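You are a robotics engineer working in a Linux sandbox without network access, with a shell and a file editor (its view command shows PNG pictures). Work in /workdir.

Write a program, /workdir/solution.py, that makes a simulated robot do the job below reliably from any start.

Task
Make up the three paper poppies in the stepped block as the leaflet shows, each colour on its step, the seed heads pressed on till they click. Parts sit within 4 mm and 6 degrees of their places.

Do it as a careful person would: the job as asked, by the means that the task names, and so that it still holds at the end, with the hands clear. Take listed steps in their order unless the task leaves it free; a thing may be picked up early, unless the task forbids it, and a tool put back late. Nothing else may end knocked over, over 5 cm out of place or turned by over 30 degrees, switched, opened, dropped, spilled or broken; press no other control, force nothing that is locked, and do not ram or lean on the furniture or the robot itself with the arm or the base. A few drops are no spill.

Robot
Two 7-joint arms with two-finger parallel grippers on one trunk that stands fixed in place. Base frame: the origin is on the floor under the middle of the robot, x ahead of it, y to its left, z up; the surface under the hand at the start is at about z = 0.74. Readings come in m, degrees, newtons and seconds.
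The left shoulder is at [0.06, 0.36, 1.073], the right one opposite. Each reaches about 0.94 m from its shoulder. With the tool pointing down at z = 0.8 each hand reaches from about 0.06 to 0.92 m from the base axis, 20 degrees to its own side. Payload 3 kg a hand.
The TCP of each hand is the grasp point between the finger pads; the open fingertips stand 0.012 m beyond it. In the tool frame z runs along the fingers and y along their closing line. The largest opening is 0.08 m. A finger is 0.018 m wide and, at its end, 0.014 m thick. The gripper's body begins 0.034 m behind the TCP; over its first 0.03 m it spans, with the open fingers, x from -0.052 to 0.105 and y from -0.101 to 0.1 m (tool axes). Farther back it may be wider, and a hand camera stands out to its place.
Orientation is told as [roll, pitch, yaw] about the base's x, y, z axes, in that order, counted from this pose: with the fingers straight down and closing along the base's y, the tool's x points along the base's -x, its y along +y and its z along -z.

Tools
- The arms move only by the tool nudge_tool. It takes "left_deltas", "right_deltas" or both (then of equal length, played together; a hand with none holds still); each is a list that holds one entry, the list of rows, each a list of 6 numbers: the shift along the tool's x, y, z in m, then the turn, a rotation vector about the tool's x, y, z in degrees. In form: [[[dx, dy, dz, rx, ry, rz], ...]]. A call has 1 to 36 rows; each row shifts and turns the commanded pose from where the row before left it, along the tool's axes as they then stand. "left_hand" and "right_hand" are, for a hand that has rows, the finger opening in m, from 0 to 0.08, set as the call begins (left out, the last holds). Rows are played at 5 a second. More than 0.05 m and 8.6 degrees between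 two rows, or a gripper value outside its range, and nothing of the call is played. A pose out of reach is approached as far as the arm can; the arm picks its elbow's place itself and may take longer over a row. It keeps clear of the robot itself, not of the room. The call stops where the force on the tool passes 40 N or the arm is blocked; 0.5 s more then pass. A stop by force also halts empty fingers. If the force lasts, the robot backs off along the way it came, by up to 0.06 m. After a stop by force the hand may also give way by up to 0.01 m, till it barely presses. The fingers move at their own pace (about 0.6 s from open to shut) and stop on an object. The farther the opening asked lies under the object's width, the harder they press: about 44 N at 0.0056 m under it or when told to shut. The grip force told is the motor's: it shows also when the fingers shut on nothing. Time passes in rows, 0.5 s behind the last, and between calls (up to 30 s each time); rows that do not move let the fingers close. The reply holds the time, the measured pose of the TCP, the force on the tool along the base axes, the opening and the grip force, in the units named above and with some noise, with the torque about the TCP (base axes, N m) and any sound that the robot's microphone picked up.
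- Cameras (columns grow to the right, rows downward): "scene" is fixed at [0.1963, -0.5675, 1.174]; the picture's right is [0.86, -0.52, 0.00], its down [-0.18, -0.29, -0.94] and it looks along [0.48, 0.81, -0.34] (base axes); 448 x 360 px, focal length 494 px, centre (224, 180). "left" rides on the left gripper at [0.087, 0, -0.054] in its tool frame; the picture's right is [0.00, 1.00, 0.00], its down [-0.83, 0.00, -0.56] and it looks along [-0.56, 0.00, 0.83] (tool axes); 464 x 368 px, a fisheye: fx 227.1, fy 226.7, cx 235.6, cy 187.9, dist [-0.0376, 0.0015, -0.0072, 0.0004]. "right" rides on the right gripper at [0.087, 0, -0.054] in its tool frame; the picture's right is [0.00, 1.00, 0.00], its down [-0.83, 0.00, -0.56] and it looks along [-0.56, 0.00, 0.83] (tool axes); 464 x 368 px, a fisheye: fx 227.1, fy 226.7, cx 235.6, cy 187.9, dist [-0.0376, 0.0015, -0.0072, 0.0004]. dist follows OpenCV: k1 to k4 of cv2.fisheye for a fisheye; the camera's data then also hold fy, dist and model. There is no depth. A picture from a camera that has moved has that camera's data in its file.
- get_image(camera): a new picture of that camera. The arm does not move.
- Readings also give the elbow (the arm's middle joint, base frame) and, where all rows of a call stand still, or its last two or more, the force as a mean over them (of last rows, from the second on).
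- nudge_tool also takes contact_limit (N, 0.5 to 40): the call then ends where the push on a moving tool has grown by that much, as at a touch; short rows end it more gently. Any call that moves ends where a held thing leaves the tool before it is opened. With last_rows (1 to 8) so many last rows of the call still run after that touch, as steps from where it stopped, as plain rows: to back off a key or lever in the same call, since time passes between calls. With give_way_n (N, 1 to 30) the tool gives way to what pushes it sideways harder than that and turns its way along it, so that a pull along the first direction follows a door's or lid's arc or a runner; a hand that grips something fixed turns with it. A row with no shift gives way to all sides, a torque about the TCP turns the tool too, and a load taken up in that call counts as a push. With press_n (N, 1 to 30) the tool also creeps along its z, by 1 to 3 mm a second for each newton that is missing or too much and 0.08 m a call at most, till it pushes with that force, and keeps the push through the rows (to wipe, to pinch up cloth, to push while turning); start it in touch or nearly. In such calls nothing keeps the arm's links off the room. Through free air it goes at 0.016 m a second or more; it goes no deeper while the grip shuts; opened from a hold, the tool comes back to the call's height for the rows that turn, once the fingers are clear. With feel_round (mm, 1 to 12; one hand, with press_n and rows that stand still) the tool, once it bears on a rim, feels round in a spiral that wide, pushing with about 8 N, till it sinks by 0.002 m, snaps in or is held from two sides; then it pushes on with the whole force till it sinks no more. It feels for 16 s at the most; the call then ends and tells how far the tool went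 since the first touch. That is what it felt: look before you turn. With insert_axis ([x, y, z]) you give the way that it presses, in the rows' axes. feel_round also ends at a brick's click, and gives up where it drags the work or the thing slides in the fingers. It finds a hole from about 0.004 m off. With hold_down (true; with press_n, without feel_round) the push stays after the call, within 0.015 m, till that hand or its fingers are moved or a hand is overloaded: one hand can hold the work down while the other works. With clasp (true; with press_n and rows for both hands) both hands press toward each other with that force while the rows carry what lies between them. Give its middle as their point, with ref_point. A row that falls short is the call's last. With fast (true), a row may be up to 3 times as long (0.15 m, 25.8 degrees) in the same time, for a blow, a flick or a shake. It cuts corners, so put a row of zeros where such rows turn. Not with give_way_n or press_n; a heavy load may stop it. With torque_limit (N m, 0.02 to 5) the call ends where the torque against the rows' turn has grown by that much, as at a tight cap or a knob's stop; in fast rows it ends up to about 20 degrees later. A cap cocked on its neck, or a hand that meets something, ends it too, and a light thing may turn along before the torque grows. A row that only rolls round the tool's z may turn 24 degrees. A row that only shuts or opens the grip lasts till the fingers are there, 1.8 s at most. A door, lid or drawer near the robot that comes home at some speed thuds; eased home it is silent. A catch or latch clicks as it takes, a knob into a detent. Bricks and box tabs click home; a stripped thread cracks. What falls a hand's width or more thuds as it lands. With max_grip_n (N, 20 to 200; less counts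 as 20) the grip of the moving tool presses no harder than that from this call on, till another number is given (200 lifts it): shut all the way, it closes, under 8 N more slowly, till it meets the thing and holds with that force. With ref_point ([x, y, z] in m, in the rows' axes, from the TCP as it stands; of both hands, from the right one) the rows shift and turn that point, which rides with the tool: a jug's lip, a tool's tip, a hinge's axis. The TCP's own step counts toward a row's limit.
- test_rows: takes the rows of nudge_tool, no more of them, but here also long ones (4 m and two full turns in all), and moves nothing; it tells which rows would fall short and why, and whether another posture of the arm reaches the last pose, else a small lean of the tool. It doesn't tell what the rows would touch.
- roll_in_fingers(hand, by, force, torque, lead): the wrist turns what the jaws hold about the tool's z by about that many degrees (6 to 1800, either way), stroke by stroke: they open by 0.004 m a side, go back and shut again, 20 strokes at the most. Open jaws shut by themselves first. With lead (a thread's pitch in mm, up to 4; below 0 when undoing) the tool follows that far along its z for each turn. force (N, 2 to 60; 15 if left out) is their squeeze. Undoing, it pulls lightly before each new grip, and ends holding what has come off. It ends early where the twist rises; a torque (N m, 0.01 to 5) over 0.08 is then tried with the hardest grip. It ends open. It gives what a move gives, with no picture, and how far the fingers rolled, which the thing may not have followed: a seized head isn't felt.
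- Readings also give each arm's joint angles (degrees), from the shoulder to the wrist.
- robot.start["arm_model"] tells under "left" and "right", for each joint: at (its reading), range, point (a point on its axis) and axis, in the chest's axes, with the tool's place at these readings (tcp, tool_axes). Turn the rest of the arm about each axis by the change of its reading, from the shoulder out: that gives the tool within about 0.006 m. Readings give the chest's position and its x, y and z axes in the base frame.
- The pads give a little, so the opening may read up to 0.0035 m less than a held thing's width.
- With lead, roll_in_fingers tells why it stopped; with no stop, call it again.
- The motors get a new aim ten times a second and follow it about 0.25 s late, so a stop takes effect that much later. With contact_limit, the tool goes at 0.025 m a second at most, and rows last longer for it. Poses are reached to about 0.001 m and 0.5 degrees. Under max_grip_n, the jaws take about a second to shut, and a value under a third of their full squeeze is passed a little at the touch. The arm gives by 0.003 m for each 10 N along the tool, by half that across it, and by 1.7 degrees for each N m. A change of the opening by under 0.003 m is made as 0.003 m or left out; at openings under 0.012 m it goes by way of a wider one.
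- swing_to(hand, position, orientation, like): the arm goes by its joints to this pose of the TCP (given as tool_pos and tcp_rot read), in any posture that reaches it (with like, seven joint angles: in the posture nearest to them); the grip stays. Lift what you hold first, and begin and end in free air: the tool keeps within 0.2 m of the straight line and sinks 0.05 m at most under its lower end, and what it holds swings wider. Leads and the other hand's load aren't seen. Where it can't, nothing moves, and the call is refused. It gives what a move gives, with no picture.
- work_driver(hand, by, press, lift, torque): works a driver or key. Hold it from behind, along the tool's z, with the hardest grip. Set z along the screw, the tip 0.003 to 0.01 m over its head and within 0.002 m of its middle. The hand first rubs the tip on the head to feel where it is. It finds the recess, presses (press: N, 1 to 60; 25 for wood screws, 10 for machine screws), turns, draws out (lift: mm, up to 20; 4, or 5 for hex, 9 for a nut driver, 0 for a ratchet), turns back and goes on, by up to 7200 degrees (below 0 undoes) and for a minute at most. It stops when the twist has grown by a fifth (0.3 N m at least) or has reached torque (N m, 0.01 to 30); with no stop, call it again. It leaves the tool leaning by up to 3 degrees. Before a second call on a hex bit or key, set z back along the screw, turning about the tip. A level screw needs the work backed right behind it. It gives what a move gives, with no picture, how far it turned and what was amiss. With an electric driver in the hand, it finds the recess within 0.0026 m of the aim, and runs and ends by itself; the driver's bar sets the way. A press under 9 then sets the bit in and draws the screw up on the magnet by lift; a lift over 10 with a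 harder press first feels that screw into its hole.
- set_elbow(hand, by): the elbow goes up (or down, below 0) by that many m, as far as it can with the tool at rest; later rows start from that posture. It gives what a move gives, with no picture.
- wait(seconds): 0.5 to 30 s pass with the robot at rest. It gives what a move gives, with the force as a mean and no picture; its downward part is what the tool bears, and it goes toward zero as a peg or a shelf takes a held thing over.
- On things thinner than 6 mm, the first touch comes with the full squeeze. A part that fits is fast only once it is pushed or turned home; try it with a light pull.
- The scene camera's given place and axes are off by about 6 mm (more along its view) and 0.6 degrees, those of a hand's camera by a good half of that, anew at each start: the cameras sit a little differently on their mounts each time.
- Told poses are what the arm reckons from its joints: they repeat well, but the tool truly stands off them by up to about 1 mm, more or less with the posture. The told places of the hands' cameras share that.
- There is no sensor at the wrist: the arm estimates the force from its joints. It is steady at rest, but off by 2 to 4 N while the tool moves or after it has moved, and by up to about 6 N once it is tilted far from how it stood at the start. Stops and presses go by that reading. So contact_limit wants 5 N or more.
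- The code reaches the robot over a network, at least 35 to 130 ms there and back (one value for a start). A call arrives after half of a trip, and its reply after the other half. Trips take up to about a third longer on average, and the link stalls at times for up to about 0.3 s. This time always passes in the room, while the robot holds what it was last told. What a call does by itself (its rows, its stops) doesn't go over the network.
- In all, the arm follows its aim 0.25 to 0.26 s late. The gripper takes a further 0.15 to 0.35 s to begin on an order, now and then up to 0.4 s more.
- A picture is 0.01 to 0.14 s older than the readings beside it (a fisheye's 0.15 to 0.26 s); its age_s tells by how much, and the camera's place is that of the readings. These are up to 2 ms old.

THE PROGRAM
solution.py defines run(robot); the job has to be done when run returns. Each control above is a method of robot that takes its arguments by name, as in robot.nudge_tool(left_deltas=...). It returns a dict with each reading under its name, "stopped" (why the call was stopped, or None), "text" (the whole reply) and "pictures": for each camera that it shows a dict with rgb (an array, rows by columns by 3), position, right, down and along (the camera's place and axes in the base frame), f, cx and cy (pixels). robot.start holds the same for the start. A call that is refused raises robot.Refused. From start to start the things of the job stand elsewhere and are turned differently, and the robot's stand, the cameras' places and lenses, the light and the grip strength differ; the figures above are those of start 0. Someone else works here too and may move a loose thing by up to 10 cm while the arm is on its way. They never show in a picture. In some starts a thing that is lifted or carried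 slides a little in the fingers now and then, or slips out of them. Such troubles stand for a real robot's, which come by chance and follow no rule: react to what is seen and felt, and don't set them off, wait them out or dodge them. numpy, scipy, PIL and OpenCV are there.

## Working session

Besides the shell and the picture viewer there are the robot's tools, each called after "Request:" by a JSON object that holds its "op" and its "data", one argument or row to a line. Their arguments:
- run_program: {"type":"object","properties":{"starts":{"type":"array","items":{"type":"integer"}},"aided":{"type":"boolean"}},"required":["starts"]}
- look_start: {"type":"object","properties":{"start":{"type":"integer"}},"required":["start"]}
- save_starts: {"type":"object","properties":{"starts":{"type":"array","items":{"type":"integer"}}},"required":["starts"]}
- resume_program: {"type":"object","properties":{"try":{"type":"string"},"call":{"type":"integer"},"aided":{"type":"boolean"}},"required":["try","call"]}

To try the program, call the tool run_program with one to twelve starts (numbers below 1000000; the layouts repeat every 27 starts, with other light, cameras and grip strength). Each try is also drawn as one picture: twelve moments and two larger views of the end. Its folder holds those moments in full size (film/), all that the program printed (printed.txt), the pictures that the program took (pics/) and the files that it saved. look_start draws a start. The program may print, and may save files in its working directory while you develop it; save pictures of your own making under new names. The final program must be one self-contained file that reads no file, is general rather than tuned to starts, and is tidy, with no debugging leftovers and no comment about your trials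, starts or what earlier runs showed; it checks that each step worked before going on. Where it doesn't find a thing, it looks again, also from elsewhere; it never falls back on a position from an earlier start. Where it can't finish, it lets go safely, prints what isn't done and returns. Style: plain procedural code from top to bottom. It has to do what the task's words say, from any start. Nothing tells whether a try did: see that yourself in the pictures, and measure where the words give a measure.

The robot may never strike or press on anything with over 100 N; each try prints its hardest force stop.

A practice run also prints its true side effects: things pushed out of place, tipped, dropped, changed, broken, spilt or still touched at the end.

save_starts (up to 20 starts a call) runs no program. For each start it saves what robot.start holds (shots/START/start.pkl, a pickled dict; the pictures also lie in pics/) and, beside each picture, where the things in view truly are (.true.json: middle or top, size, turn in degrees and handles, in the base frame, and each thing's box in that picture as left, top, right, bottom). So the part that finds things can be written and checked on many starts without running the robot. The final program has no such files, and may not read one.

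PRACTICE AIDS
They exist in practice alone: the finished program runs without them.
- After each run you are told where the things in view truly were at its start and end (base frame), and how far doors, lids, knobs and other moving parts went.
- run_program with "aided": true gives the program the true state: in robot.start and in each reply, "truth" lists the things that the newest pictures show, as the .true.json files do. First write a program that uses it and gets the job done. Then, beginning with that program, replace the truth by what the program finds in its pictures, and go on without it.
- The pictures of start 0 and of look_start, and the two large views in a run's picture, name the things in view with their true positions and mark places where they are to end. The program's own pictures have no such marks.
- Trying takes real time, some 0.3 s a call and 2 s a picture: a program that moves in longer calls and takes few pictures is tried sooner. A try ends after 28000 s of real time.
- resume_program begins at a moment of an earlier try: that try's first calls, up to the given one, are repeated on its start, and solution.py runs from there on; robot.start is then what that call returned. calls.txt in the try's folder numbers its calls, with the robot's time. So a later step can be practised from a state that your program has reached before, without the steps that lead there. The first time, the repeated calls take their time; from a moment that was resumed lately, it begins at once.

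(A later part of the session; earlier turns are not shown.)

```bash
cd /workdir && cat dev/p3.py dev/p4.py
```

```text
# ---------------------------------------------------------------- moving and looking

SIDE = {'left': 1, 'right': -1}
OTHER = {'left': 'right', 'right': 'left'}
REST = {'left': (0.4, 0.65, 1.05), 'right': (0.42, -0.5, 1.05)}
CRUISE = 1.03
STILL = [[0.0] * 6]


class Trouble(Exception):
    """A step did not go as planned."""


def shoulder(hand):
    return np.array([0.06, 0.36 * SIDE[hand], 1.073])


def tool(job, hand):
    return frame(job['reply'][hand + '_tool_pos'], turn('xyz', job['reply'][hand + '_tcp_rot']) @ tool_axes(0))


def opening_of(job, hand):
    return job['reply'][hand + '_opening']


def bearing(hand, pose):
    return heading(pose[:3, 3] - shoulder(hand))


def wrist_turn(hand, pose):
    """Degrees by which the wrist is turned from the middle of its range."""
    return (heading(pose[:3, 1]) - bearing(hand, pose) + 45 * SIDE[hand] + 90) % 360 - 180


def forearm(hand, pose):
    """Points under the wrist and the forearm, and how much farther the arm could stretch."""
    wrist = carry(pose, [0, 0, -0.207])
    back = shoulder(hand) - wrist
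    joint = wrist + 0.088 * unit(back - (back @ pose[:3, 2]) * pose[:3, 2])
    span = np.linalg.norm(shoulder(hand) - joint)
    along = min((0.393 ** 2 + span ** 2 - 0.327 ** 2) / (2 * span), 0.393)
    elbow = joint + unit(shoulder(hand) - joint) * along + UP * (0.393 ** 2 - along ** 2) ** 0.5
    axis = np.vstack([np.linspace(wrist, joint, 5), np.linspace(joint, (joint + elbow) / 2, 9)])
    return (axis[:, None] + lathe((50, -25), (25, -52))).reshape(-1, 3), 0.719 - span


def rows_through(hand, poses, step=0.045):
    """Rows along straight lines through these poses, turning the way round that the wrist can go."""
    path = poses[:1]
    for start, goal in zip(poses, poses[1:]):
        spin = wrist_turn(hand, goal) + bearing(hand, goal) - wrist_turn(hand, start) - bearing(hand, start)
        lean = Rotation.from_matrix((turn('z', spin) @ start[:3, :3]).T @ goal[:3, :3]).as_rotvec(degrees=True)
        shift = goal[:3, 3] - start[:3, 3]
        count = int(max(np.linalg.norm(shift) / step, (abs(spin) + np.linalg.norm(lean)) / 8)) + 1
        for t in np.arange(1, count + 1) / count:
            leaning = Rotation.from_rotvec(t * lean, degrees=True).as_matrix()
            path.append(frame(start[:3, 3] + t * shift, turn('z', t * spin) @ start[:3, :3] @ leaning))
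    steps = [np.linalg.inv(a) @ b for a, b in zip(path, path[1:])]
    return [[*map(float, s[:3, 3]), *map(float, Rotation.from_matrix(s[:3, :3]).as_rotvec(degrees=True))]
            for s in steps]


def play(job, hand, rows, opening=None, **options):
    """Plays rows; returns why they were stopped, if they were."""
    if opening is not None:
        options[hand + '_hand'] = opening
    for first in range(0, len(rows), 36):
        job['reply'] = job['robot'].nudge_tool(**{hand + '_deltas': [rows[first:first + 36]]}, **options)
        job['heard'] += [line for line in job['reply']['text'].splitlines() if line.startswith('heard')]
        if job['reply']['stopped']:
            break
    return job['reply']['stopped']


def set_fingers(job, hand, opening, force=20):
    play(job, hand, STILL * 7, opening, max_grip_n=force)
    return opening_of(job, hand)


def head_for(job, hand, poses, step, **options):
    """Goes through these poses; returns why it was stopped, and how far from the last it ended.

    Rows count from the commanded pose, which is not told: it is reckoned between the goal and the measured pose.
    """
    stopped = play(job, hand, rows_through(hand, [job['aim'][hand], *poses], step) + STILL, **options)
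    goal, reached = poses[-1], tool(job, hand)
    miss = reached[:3, 3] - goal[:3, 3]
    twist = Rotation.from_matrix(reached[:3, :3] @ goal[:3, :3].T).as_rotvec()
    if stopped or np.linalg.norm(miss) > 0.004 or np.linalg.norm(twist) > 0.03:
        job['aim'][hand] = reached
    else:
        job['aim'][hand] = frame(goal[:3, 3] + 0.4 * miss, Rotation.from_rotvec(0.4 * twist).as_matrix() @ goal[:3, :3])
    return stopped, np.linalg.norm(miss)


def move(job, hand, *poses, step=0.045, **options):
    """Moves through free air."""
    stopped, miss = head_for(job, hand, poses, step, **options)
    if stopped or miss > 0.015:
        raise Trouble(f'the {hand} hand did not get there: {stopped or "out of reach"}')
    return miss


def settle(job, hand, goal):
    for _ in range(4):
        if move(job, hand, goal, step=0.01) < 0.8 * MM:
            break


def feel_to(job, hand, goal):
    """Moves slowly till a touch, and returns how far from the goal that is. A stop that does not recur was none."""
    last = np.inf
    for limit in (6, 5, 5, 5):
        stopped, miss = head_for(job, hand, [goal], 0.004, contact_limit=limit)
        if not stopped or miss < 0.002 or last - miss < 0.002 or 'as much as was asked' not in stopped:
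            break
        last = miss
        head_for(job, hand, [tool(job, hand) @ frame([0, 0, -0.001])], 0.004)
    return miss


def aloft(hand, pose):
    """The pose at travelling height, drawn in where it would stretch the arm out."""
    high = shifted(pose, UP * max(CRUISE - pose[2, 3], 0))
    return shifted(high, unit(shoulder(hand) - high[:3, 3]) * max(0.01 - forearm(hand, high)[1], 0))


def unlock_elbow(job, hand):
    """An elbow that has gone past full stretch cannot bend by rows; it is swung back."""
    joints = job['reply'][hand + '_joint angles']
    if joints[3] < 27:
        high = aloft(hand, tool(job, hand))
        head_for(job, hand, [high], 0.03)
        job['reply'] = job['robot'].swing_to(hand=hand, position=high[:3, 3].tolist(),
                                             orientation=job['reply'][hand + '_tcp_rot'],
                                             like=[*joints[:3], 60, *joints[4:]])
        job['aim'][hand] = tool(job, hand)


def travel(job, hand, goal, **options):
    """Goes up, over and down, and keeps the elbow up."""
    unlock_elbow(job, hand)
    move(job, hand, aloft(hand, job['aim'][hand]), aloft(hand, goal), **options)
    if abs(job['reply'][hand + '_joint angles'][2]) > 20:
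        job['reply'] = job['robot'].set_elbow(hand=hand, by=0.2)
    if goal[2, 3] < CRUISE:
        move(job, hand, goal, **({'contact_limit': 12} if crowding(job, hand, goal, 0.03) > 0.3 else {'step': 0.03}))


def park(job, hand):
    rest = frame(REST[hand], tool_axes(0))
    if apart(tool(job, hand), rest) > 0.02:
        travel(job, hand, rest)


def in_reach(job, hand, pose):
    rows = rows_through(hand, [tool(job, hand), aloft(hand, tool(job, hand)), aloft(hand, pose), pose], 1)
    return len(rows) > 36 or 'every row is in reach' in job['robot'].test_rows(**{hand + '_deltas': [rows]})


def snapshot(job, hand):
    return job['robot'].get_image(camera=hand)['pictures'][hand]


def view_of(job, hand, picture, pose, opening):
    view = make_view(picture, pose @ job['mount'][hand], job['wood'][hand])
    view['tool'] = pose
    return hide(view, finger_pieces(opening) + PALM, pose)


def look(job, hand):
    return view_of(job, hand, snapshot(job, hand), tool(job, hand), opening_of(job, hand))


# ---------------------------------------------------------------- planning

# Heights of the part's foot over the stem's foot: where it meets its guide, where the fit gets tight,
# where it is let go and where it ends. Play: how far off it may be there. Taps: rounds, and tries in each.
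# Openings: to come over the part, to grip it, the range read while holding it, to let it go on the stem.
PARTS = {
    'stem': dict(meets=0.024, tight=0.024, let_go=0.0005, seat=0, play=0.0011, taps=(4, 4), spins=range(0, 360, 15),
                 grip=0.106, force=40, free=0.022, shut=0, holding=(0.005, 0.0095), loose=0.022),
    'collar': dict(meets=0.137, tight=0.113, let_go=0.090, seat=0.050, play=0.0005, taps=(3, 16), spins=(0, 180),
                   grip=0.014, force=20, free=0.025, shut=0, holding=(0.012, 0.020), loose=0.028),
    'large': dict(meets=0.137, tight=0.137, let_go=0.113, seat=0.112, play=0.002, taps=(2, 3), spins=range(0, 360, 72),
                  grip=0.026, force=20, free=0.026, shut=0.0395, holding=(0.033, 0.0385), loose=0.026),
    'small': dict(meets=0.137, tight=0.137, let_go=0.1212, seat=0.12, play=0.002, taps=(2, 3), spins=range(36, 360, 90),
                  grip=0.025, force=20, free=0.005, shut=0.020, holding=(0.0135, 0.019), loose=0.005),
    'head': dict(meets=0.137, tight=0.137, let_go=0.132, seat=0.128, play=0.0013, taps=(4, 3), spins=range(0, 360, 15),
                 grip=0.0045, force=25, free=0.044, shut=0, holding=(0.014, 0.033), loose=0.022),
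}
CUPS = ('large', 'small')
LEAF_YAWS = (35, -53, 20)
HEAD_TOP = UP * 0.0305
MARGINS = (1, 2, 4, 7)
ENOUGH, AMPLE = -12, 2.5
UNDER_CUPS = 0.115


def facts(kind):
    return PARTS[kind.split()[0]]


def cloud(xs, ys, zs):
    return box(*(np.linspace(a, b, int(abs(b - a) / 9) + 2) for a, b in (xs, ys, zs)))


BODY = np.vstack([cloud((-21, 21), (-102, 102), (-34, -60)), cloud((-30, 30), (-102, 102), (-75, -105)),
                  cloud((-52, -30), (-18, 18), (-40, -77)), cloud((80, 105), (-15, 15), (-45, -75)),
                  cloud((30, 100), (-12, 12), (-80, -90)), cloud((-15, 15), (-100, 90), (-145, -145)),
                  lathe(*((45, -z) for z in range(105, 200, 12)))])


def hand_points(opening):
    half = opening / MM / 2
    finger = np.vstack([cloud((-9, 9), (half, half + 14), (12, -5)),
                        cloud((-10, 10), (half + 15, half + 22), (-11, -11)),
                        cloud((-12, 12), (half + 20, half + 30), (-18, -34))])
    return np.vstack([finger, finger * [1, -1, 1], BODY])


def cells(points):
    index = np.rint((points[..., :2] - GRID[0, 0]) / CELL).astype(np.int32)
    return np.clip(index, 0, np.array(GRID.shape[:2], np.int32) - 1)


def widened(heights, by):
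    return cv2.dilate(heights, cv2.getStructuringElement(cv2.MORPH_ELLIPSE, (2 * by + 1, 2 * by + 1)))


def relief(things):
    """Height of these things over the table, for each cell."""
    heights = np.zeros(GRID.shape[:2], np.float32)
    for thing in things:
        for points, _ in SHAPES[thing['kind']]:
            points = carry(thing['pose'], points)
            hull = cv2.convexHull(cells(points)[:, ::-1].copy())
            heights = np.maximum(heights, cv2.fillConvexPoly(0 * heights, hull, points[:, 2].max() - TABLE))
    return heights


def unknown_things(views, known):
    """Heights up to which something else may stand: no view sees the table through there.

    What stands along the table's far side are leaflets, which lean back.
    """
    layers = np.cumprod([from_above(views, 'table', z) == 0 for z in np.arange(0.04, 0.26, 0.04)], 0).sum(0)
    layers[(widened(relief(known), 7) > 0) | (GRID[..., 0] < 0.36)] = 0
    leaning = np.where(GRID[..., 0] > 0.83, 2.7 * CELL * np.cumsum(layers > 0, 0), np.inf)
    heights = np.where(layers > 0, np.minimum(0.04 * layers, leaning) + 0.02, 0).astype(np.float32)
    return [widened(heights, by) for by in (0, 2, 6, 11)]


def surroundings(things):
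    """The relief of these things, grown by each of the margins."""
    heights = relief(things)
    return [widened(heights + (heights > 0) * np.float32(by * 1.7 * MM), by) for by in MARGINS]


def spots(hand, pose, opening):
    """Heights and cells of points all over the hand and the forearm."""
    points = np.vstack([carry(pose, hand_points(opening)), forearm(hand, pose)[0]])
    return points[:, 2] - TABLE, tuple(cells(points).T)


def crowding(job, hand, pose, opening):
    """0 where the hand is far from all unknown things, more the deeper it comes among them."""
    height, at = spots(hand, pose, opening)
    depths = [np.maximum(level[at] - height, 0) for level in job['unknown']]
    clashes = [min(depth.max() / scale, 1) for depth, scale in zip(depths, (0.02, 0.2))]
    return sum((depth > 0).mean() ** 0.5 for depth in depths) + sum(clashes)


def rate(job, hand, pose, opening, around):
    """How good a pose of the hand is: 4 with room all round, less where it is tight or awkward."""
    slack, twist = forearm(hand, pose)[1], abs(wrist_turn(hand, pose))
    if slack < 0.002 or twist > 150 or carry(pose, BODY)[:, 2].min() < TABLE + 0.005:
        return -np.inf
    height, at = spots(hand, pose, opening)
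    room = sum((height > level[at]).all() for level in around)
    if not room:
        return -np.inf
    failures = sum(apart(pose, other) < 0.03 and np.linalg.norm(pose - other) < 0.9 for other in job['tried'])
    return (room - 4 * crowding(job, hand, pose, opening) - 1.5 * failures - angle(pose[:3, 2], -UP) / 40
            - (twist / 150) ** 4 - 0.004 / slack)


def seat_of(job, kind, step, height='seat', spin=0):
    """A part's pose on the stem of a step."""
    yaw = spin + (LEAF_YAWS[step] if kind == 'collar' else 0)
    return job['block'] @ frame(HOLES[step] + UP * (facts(kind)[height] - PARTS['stem']['meets']), turn('z', yaw))


def flower(job, step, kinds):
    return [{'kind': kind, 'pose': seat_of(job, kind, step)} for kind in kinds]


def recipe(step):
    return ['stem', 'collar', 'large ' + COLOURS[step], 'small ' + COLOURS[step], 'head']


def things_there(job, but_part=None, but_step=None, layers=0):
    """What stands on the table now, or at worst once each flower has so many of its parts."""
    things = [{'kind': 'block', 'pose': job['block']}, *job['fixtures']]
    things += [part for part in job['loose'] if part is not but_part and not (layers and part['kind'] == 'stem')]
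    for step in range(3):
        if step != but_step:
            things += flower(job, step, recipe(step)[:max(layers, len(job['built'][step]))])
    return things


def on_end(part):
    return part['kind'] == 'head' and abs(part['pose'][2, 2]) > 0.9


def grasps(part, for_building):
    """(tool pose, drawback) for the ways to grip a part; only some of them hold it as building needs.

    To shift a head out of a tight spot, the hand may also lean sideways, stand back a little or grip it askew.
    """
    kind, pose = part['kind'], part['pose']
    point, pitches = carry(pose, UP * facts(kind)['grip']), (0, 12, -12, 22, -22, 26, 30, -30, 34, 38, 45)
    yaws, shifts = np.arange(0, 360, 15), [(0, 0)]
    if kind == 'collar':
        yaws = heading(pose[:3, 0]) + np.array([0, 180, 15, 195, -15, 165])
    if kind == 'collar' and not for_building:
        for yaw in (45, 70, 90, 110, 135, 225, 250, 270, 290, 315):
            yield frame(point + UP * 0.013, tool_axes(heading(pose[:3, 0]) + yaw)), 2
    if on_end(part):
        point, pitches = middle(kind, pose), (22, 26, 30, 34, 38, 45)
    elif kind == 'head' and for_building:
        yaws, pitches = [heading(pose[:3, 2])], (0,)
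    elif kind == 'head':
        point, pitches = middle(kind, pose), (17, -17, -26, *pitches)
        yaws, shifts = yaws + heading(pose[:3, 2]), [(0, 0), (8, 0), (-8, 0), (0, 0.006)]
    elif for_building and kind != 'stem':
        pitches = (0,)
    elif kind.startswith(CUPS):
        pitches = pitches[:8]
    tips = finger_pieces(facts(kind)['free'])[::3]
    for pitch, (lean, back), yaw in product(pitches, shifts, yaws):
        grasp = frame(point, tool_axes(yaw, pitch) @ turn('x', lean)) @ frame([-np.sign(pitch) * back, 0, -0.005])
        sunk = max(TABLE + 0.003 - carry(grasp, tips)[..., 2].min(), 0)
        askew = np.sin(2 * np.radians(angle(grasp[:3, 1], pose[:3, 2]))) ** 2
        drawback = abs(lean) / 8 + back / 0.006 + 1.5 * askew
        yield shifted(grasp, UP * sunk), np.inf if on_end(part) and for_building else drawback


def picker(job, kind):
    """The builder takes parts up itself, but a head is handed to it, so that it holds the head by the top."""
    return OTHER[job['builder']] if kind == 'head' else job['builder']


def rated_grasps(job, part, around, for_building):
    """(rating, hand, tool pose) for the grasps that can be made, the best first."""
    hands = [picker(job, part['kind'])] if for_building else SIDE
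    rated = [(rate(job, hand, pose, facts(part['kind'])['free'], around) - drawback, hand, pose)
             for hand in hands for pose, drawback in grasps(part, for_building)]
    return sorted((grasp for grasp in rated if grasp[0] > ENOUGH), key=lambda grasp: -grasp[0])


def sheltered_grasps(job, part, way):
    """Rated grasps for which the hand, coming in along this way, reaches under the flowers' cups."""
    things, opening = things_there(job, part), facts(part['kind'])['free']
    around = surroundings(things)
    below = surroundings(thing for thing in things if thing['pose'][2, 3] < TABLE + UNDER_CUPS)
    rated = []
    for rating, hand, pose in rated_grasps(job, part, below, False):
        height, at = spots(hand, pose, opening)
        if ((height > around[1][at]) | (height < UNDER_CUPS)).all():
            rated.append((min(rating, rate(job, hand, shifted(pose, way * 0.04), opening, around)), hand, pose))
    return sorted((grasp for grasp in rated if grasp[0] > ENOUGH), key=lambda grasp: -grasp[0])


def best_rating(job, part, around, for_building):
    return max([-np.inf] + [grasp[0] for grasp in rated_grasps(job, part, around, for_building)])


def best_spin(job, kind, step, held, around):
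    """(rating, spin) for the best way round to put on a part that sits at `held` in the builder's hand."""
    return max((rate(job, job['builder'], seat_of(job, kind, step, 'let_go', spin) @ np.linalg.inv(held),
                     facts(kind)['loose'], around), spin) for spin in facts(kind)['spins'])


def building_grasps(job, part, step):
    """The grasps of a part, rated by how well it can be taken up and put on."""
    rated = rated_grasps(job, part, surroundings(things_there(job, part)), True)[:16]
    if part['kind'] == 'head':
        return rated
    around = surroundings(things_there(job, part, step))
    rated = [(rating - 4 + best_spin(job, part['kind'], step, np.linalg.inv(pose) @ part['pose'], around)[0],
              hand, pose) for rating, hand, pose in rated]
    return sorted((grasp for grasp in rated if grasp[0] > -np.inf), key=lambda grasp: -grasp[0])


def should_move(job, part, its_turn):
    """Whether a part is better moved to a free spot now than taken up where it lies at its turn."""
    now, soon, later = (surroundings(things_there(job, part, layers=0 if its_turn else n)) for n in (0, 1, 5))
    staying = best_rating(job, part, later, True)
    if part['kind'] == 'stem' or staying >= AMPLE:
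        return False
    moving = best_rating(job, part, now, False)
    return moving > staying + 0.7 and (moving >= AMPLE or all(moving >= best_rating(job, part, then, False)
                                                              for then in (soon, later)))


def free_spot(job, hand, part, held):
    """A tool pose that sets a held part down where it is easily taken up for building."""
    kind, resting = part['kind'], part['pose']
    now, later = (surroundings(things_there(job, part, layers=n)) for n in (0, 5))
    taken = (later[0] > 0) | (now[0] > 0) | (job['unknown'][0] > 0) | ~job['bare']
    space = cv2.distanceTransform((~taken).astype(np.uint8), cv2.DIST_L2, 5) * CELL
    far = np.maximum(*(np.linalg.norm(GRID - shoulder(h)[:2], axis=-1) for h in (hand, picker(job, kind))))
    way = np.linalg.norm(GRID - resting[:2, 3], axis=-1)
    worth = np.where((far < 0.75) & (GRID[..., 0] > 0.36) & (space > 0.05), np.minimum(space, 0.09) - 0.03 * way, -1)
    options = []
    for cell in np.argsort(-worth[::8, ::8], axis=None)[:25]:
        place = GRID[::8, ::8].reshape(-1, 2)[cell]
        for yaw in range(0, 360, 45):
            centre = middle(kind, resting)
            pose = frame([*place, centre[2]], turn('z', yaw)) @ frame(-centre) @ resting
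            rating = rate(job, hand, pose @ np.linalg.inv(held), facts(kind)['free'], now)
            if rating > ENOUGH:
                rating = min(rating, best_rating(job, {'kind': kind, 'pose': pose}, later, True))
                options.append((rating, pose @ np.linalg.inv(held)))
        if any(rating > 3.3 for rating, _ in options):
            break
    for _, spot in sorted(options, key=lambda option: -option[0])[:40]:
        if in_reach(job, hand, spot):
            return spot
    raise Trouble(f'there is no free spot for the {kind}')
```

```bash
cd /workdir && cat dev/dbg.py; grep -n -i -B6 -A3 "force on the tool changed" runs/058_start166/log.txt | cut -c1-260 | tail -30; grep -n -B8 -A3 "out of reach" runs/058_start168/log.txt | cut -c1-260 | tail -40
```

```text
# ================================================================ DEV ONLY
import pickle, time, sys
np.set_printoptions(precision=1, suppress=True, linewidth=200)
LOG = open('log.txt', 'w'); DBG = {'n': 0, 'truth': None, 'calls': 0}
def log(*a):
    print(*a, file=LOG); LOG.flush()
def wrap(name, before=None, after=None):
    f = globals()[name]
    def g(*a, **k):
        if before: before(*a, **k)
        r = f(*a, **k)
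        if after: after(r, *a, **k)
        return r
    globals()[name] = g
def tkind(t):
    n = t['name']
    return n.replace(' petal cup', '') if 'cup' in n else n.split()[-1]
def snapshot(job, hand):
    r = job['robot'].get_image(camera=hand); p = r['pictures'][hand]
    DBG['n'] += 1; DBG['truth'] = r.get('truth')
    st = {k: v for k, v in job['reply'].items() if k not in ('pictures', 'truth')}
    keep = {k: v for k, v in job.items() if k in ('mount', 'wood', 'held', 'built', 'block', 'loose', 'fixtures', 'builder')}
    pickle.dump({'pic': p, 'truth': r.get('truth'), 'state': st, 'hand': hand, 'job': keep, 'why': [f.name for f in __import__('traceback').extract_stack()][-5:]}, open('p%03d.pkl' % DBG['n'], 'wb'))
    log('  pic', DBG['n'], hand)
    return p
def vs(kind, pose):
    if not DBG['truth']: return ''
    c = carry(pose, UP * {'stem': .0685, 'collar': .011, 'head': .0155, 'large': .0145, 'small': .0135}.get(kind.split()[0], .027))
    ts = [t for t in DBG['truth'] if tkind(t) == kind]
    if not ts: return 'no truth'
    t = min(ts, key=lambda t: np.linalg.norm(c - t['centre']))
    ax = pose[:3, 2] if kind == 'head' else pose[:3, 0]
    return f"est-true {(c - t['centre']) * 1000} tilt {angle(pose[:3, 2], UP):.1f}/{t['tilt']} yaw {heading(ax):.0f}/{t['yaw']}"
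def a_play(r, job, hand, rows, opening=None, **o):
    DBG['calls'] += 1
    rp = job['reply']
    ex = [l for l in rp['text'].split('\n') if not l.startswith(('left_', 'right_', 'chest', 'time_s', 'pictures', 'left joints', 'right joints', 'stopped in'))]
    log(f"    t={rp['time_s']:.0f} {hand[0]} n={len(rows)} {[f.name for f in __import__('traceback').extract_stack() if f.name not in ('g','head_for','a_play')][-1]}", np.array(rp[hand + '_tool_pos']) * 1000, rp[hand + '_tcp_rot'], 'F', rp[hand + '_contact_force'], 'op', rp[hand + '_opening'], (r or '')[:110], ex or '')
wrap('play', after=a_play)
def a_fit(r, *a, **k): DBG['match'] = r[1]
wrap('fit', after=a_fit); wrap('best_fit', after=a_fit); wrap('fit_resting', after=a_fit)
def a_rest(r, *a, **k): DBG['best'] = max(DBG.get('best', 0), r[1])
wrap('fit_resting', after=a_rest)
wrap('close_look', lambda *a: DBG.update(best=0), after=lambda r, part, views: log(f"  close {part['kind']} v{len(views)} m{max(DBG['match'], DBG['best']):.2f} moved {(r[:3, 3] - part['pose'][:3, 3]) * 1000}", vs(part['kind'], r)))
def b_hold(job, views, *a): DBG['h0'] = squared(job['held']['kind'], job['held']['pose'])
def a_hold(r, job, views, *a):
    h = job['held']; d = h['pose'][:3, 3] - DBG['h0'][:3, 3]
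    log(f"  hold {h['kind']} m{DBG['match']:.2f} at {h['pose'][:3, 3] * 1000} change {d * 1000} {angle(h['pose'][:3, 2], DBG['h0'][:3, 2]):.1f}deg", vs(h['kind'], tool(job, h['hand']) @ h['pose']))
wrap('measure_hold', b_hold, a_hold)
wrap('find_mouth', after=lambda r, job, step, views: log(f"  mouth m{DBG['match']:.2f} {r * 1000} off nominal {(r - seat_of(job, job['held']['kind'], step, 'meets')[:3, 3]) * 1000}"))
wrap('check_seated', after=lambda r, job, kind, step: log(f"  seated m{DBG['match']:.2f}", kind, vs(kind, r), 'miss %.1f' % off_turn(job, kind, step, r)))
def b_slip(job, step, mouth, offsets): DBG['taps'] = 0
def a_steer(r, job, point): DBG['taps'] = DBG.get('taps', 0) + 1; DBG['off'] = (foot(job) - point) * 1000
wrap('steer', after=a_steer)
wrap('slip_on', b_slip, lambda r, job, step, mouth, offsets: log('  probe', job['held']['kind'].split()[0], r, 'taps', DBG['taps'], 'off', offsets[min(DBG['taps'], len(offsets)) - 1][:2] * 1000, 'err', DBG['off'], 'z %.1f' % ((foot(job)[2] - mouth[2]) * 1000)))
wrap('take_up', lambda job, part, rated, b, *w: log(f"TAKE {part['kind']} at {part['pose'][:3, 3] * 1000} build={b} {w}", [(round(float(r), 1), h[0], round(heading(p[:3, 1]) - 90), round(angle(p[:3, 2], -UP))) for r, h, p in rated[:3]]))
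wrap('put_on', lambda job, step: log('PUT', job['held']['kind'], step, 'call', DBG['calls']))
wrap('set_down', lambda job: log('DOWN', job['held']['kind']))
wrap('hand_over', lambda job: log('OVER'))
wrap('feel_to', after=lambda r, job, hand, goal: log(f'  feel short {(tool(job, hand)[:3, 3] - goal[:3, 3]) * 1000}'))
wrap('survey', lambda job: log('SURVEY'), lambda r, job: log('SURVEYED', len(job['loose']), 'of', len(still_needed(job)), [np.round((job['mount'][h] - CAMERA)[:3, 3] * 1000, 1) for h in SIDE]))
_init = Trouble.__init__
Trouble.__init__ = lambda self, m: (log('TROUBLE', m, 'match', DBG.get('match')), _init(self, m))[1]
wrap('run', after=lambda r, robot: print('cpu', round(time.process_time()), 'pics', DBG['n'], 'calls', DBG['calls']))


wrap('press_home', after=lambda r, job, *a: log('  pressed', r, job['heard']))
def resumed(robot):
    job = {'robot': robot, 'reply': robot.start, 'heard': [], 'unknown': [], 'tried': [], 'moves': Counter(), 'undone': [], 'surveyed': True,
           'bare': np.ones(GRID.shape[:2], bool)}
    job.update(pickle.loads(JOB))
    job['unknown'] = [np.zeros(GRID.shape[:2], np.float32)] * 4
    job['aim'] = {hand: tool(job, hand) for hand in SIDE}
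    return job
def tr(kinds, near=None):
    return [(tkind(t), tuple(int(round(c * 1000)) for c in t['centre']), int(t['yaw']), t['tilt']) for t in DBG['truth']
            if tkind(t).startswith(kinds) and (near is None or np.linalg.norm(t['centre'][:2] - near[:2]) < .05)]
92-    t=160 l n=4 move [535.9 627.1 816.1] [0.0, 0.0, -14.8] F [0.0, -0.6, 0.7] op 0.0263  
93-  pic 20 left
94-  close large yellow v1 m0.97 moved [ 0.  -0.8 -0.2] est-true [-1.   0.2  0.5] tilt 0.0/0 yaw 62/-10.0
95-TAKE head at [853.3  -6.3 749. ] build=False (array([0., 0., 1.]),) [(-11.4, 'r', -144, 34), (-11.7, 'r', -144, 38), (-11.8, 'r', -148, 35)]
96-    t=164 l n=10 move [ 400.7  650.3 1050.3] [-0.1, 0.1, 0.0] F [-1.1, 0.5, 0.6] op 0.0263  
97-    t=172 r n=34 move [ 856.3    1.1 1028.4] [0.1, 34.0, -143.7] F [-0.1, -0.6, 0.5] op 0.0444  
98:    t=184 r n=7 move [857.8   1.6 806.4] [1.6, 33.2, -142.2] F [0.6, -0.9, 0.0] op 0.0444 stopped in row 7 (right hand): the force on the tool changed by as much as was asked; the commanded pose now l 
99:TROUBLE the right hand did not get there: stopped in row 7 (right hand): the force on the tool changed by as much as was asked; the commanded pose now lies on the row's line, as far along as the tool got match 0.9695431472081218
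100-    t=185 l n=2 recover [ 400.6  650.1 1050.1] [-0.1, 0.1, 0.0] F [-0.5, -0.7, 0.6] op 0.0263  
101-    t=188 r n=16 recover [ 857.8   -0.1 1030.7] [0.9, 33.7, -142.7] F [-0.1, 0.6, -0.1] op 0.0444  
102-SURVEY
--
247-    t=381 l n=2 move [664.9 263.8 921.3] [0.1, -11.5, -45.9] F [-0.8, 0.1, 0.7] op 0.0077  
248-    t=383 l n=3 move [665.2 264.1 906.8] [0.1, -11.5, -45.9] F [-0.8, 0.1, 1.2] op 0.0077  
249-    t=384 l n=2 move [665.2 264.1 906.8] [0.1, -11.5, -45.9] F [-0.7, 0.0, 1.2] op 0.0077  
250-    t=385 l n=2 move [664.8 265.4 906.7] [0.1, -11.5, -45.9] F [-0.5, -0.1, 1.2] op 0.0077  
251-    t=386 l n=2 move [665.1 264.2 906.7] [0.1, -11.5, -45.9] F [-0.2, -0.1, 1.1] op 0.0077  
252-    t=388 l n=6 slip_on [665.2 263.5 899.8] [0.1, -11.4, -45.9] F [0.4, -0.1, 1.0] op 0.0077  
253:    t=389 l n=6 feel_to [665.  263.7 884. ] [0.1, -11.5, -45.9] F [1.8, 0.3, 0.9] op 0.0077 stopped in row 6 (left hand): the force on the tool changed by as much as was asked; the commanded pose now li 
254-    t=390 l n=2 feel_to [665.2 263.9 885. ] [0.1, -11.5, -45.9] F [1.9, 0.2, 1.1] op 0.0077  
255:    t=392 l n=3 feel_to [665.4 264.  882.2] [0.1, -11.6, -45.9] F [1.8, -0.3, 1.1] op 0.0077 stopped in row 3 (left hand): the force on the tool changed by as much as was asked; the commanded pose now li 
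256-  feel short [ 0.4 -0.1  2.2]
257-  probe stem True taps 1 off [0. 0.] err [ 0.2 -0.2  0. ] z -21.5
258-  pic 53 left
668-  feel short [ 0.2  0.3 -0.3]
669-  pic 120 left
670-  close head v2 m0.86 moved [ 0.1  0.2 -0. ] est-true [-1.7  0.3 -0.1] tilt 90.0/90 yaw -87/-179.0
671-    t=816 l n=2 move [609.6 217.1 756.7] [0.1, -26.0, 1.7] F [0.6, 3.5, 0.1] op 0.044  
672-    t=819 l n=7 set_fingers [609.6 216.9 756.7] [0.1, -26.0, 2.2] F [1.5, 2.5, 0.8] op 0.0304  
673-    t=820 l n=6 move [579.2 217.2 795.7] [0.1, -26.0, 2.2] F [0.9, 2.8, -0.7] op 0.0304  
674-DOWN head
675-    t=824 l n=13 move [ 386.4  273.1 1029.7] [-0.3, -25.8, -42.5] F [0.8, 3.4, 0.3] op 0.0304  
676:    t=826 l n=10 move [386.8 272.8 975.2] [0.1, -26.2, -42.6] F [0.3, 2.5, -0.3] op 0.0304  ["left hand out of reach, approached as far as the arm can: row 3 (row 3: the arm would meet the robot's body; short by 0.026 m and 0.0 degrees)"]
677:TROUBLE the left hand did not get there: out of reach match 0.8596491228070176
678-    t=828 l n=5 recover [ 386.   272.4 1029.9] [0.1, -26.1, -42.6] F [0.6, 2.7, 0.0] op 0.0304  
679-    t=829 r n=2 recover [ 419.7 -499.6 1049.5] [0.1, 0.0, 0.2] F [0.0, -0.3, 0.2] op 0.0338  
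680-DOWN head
```

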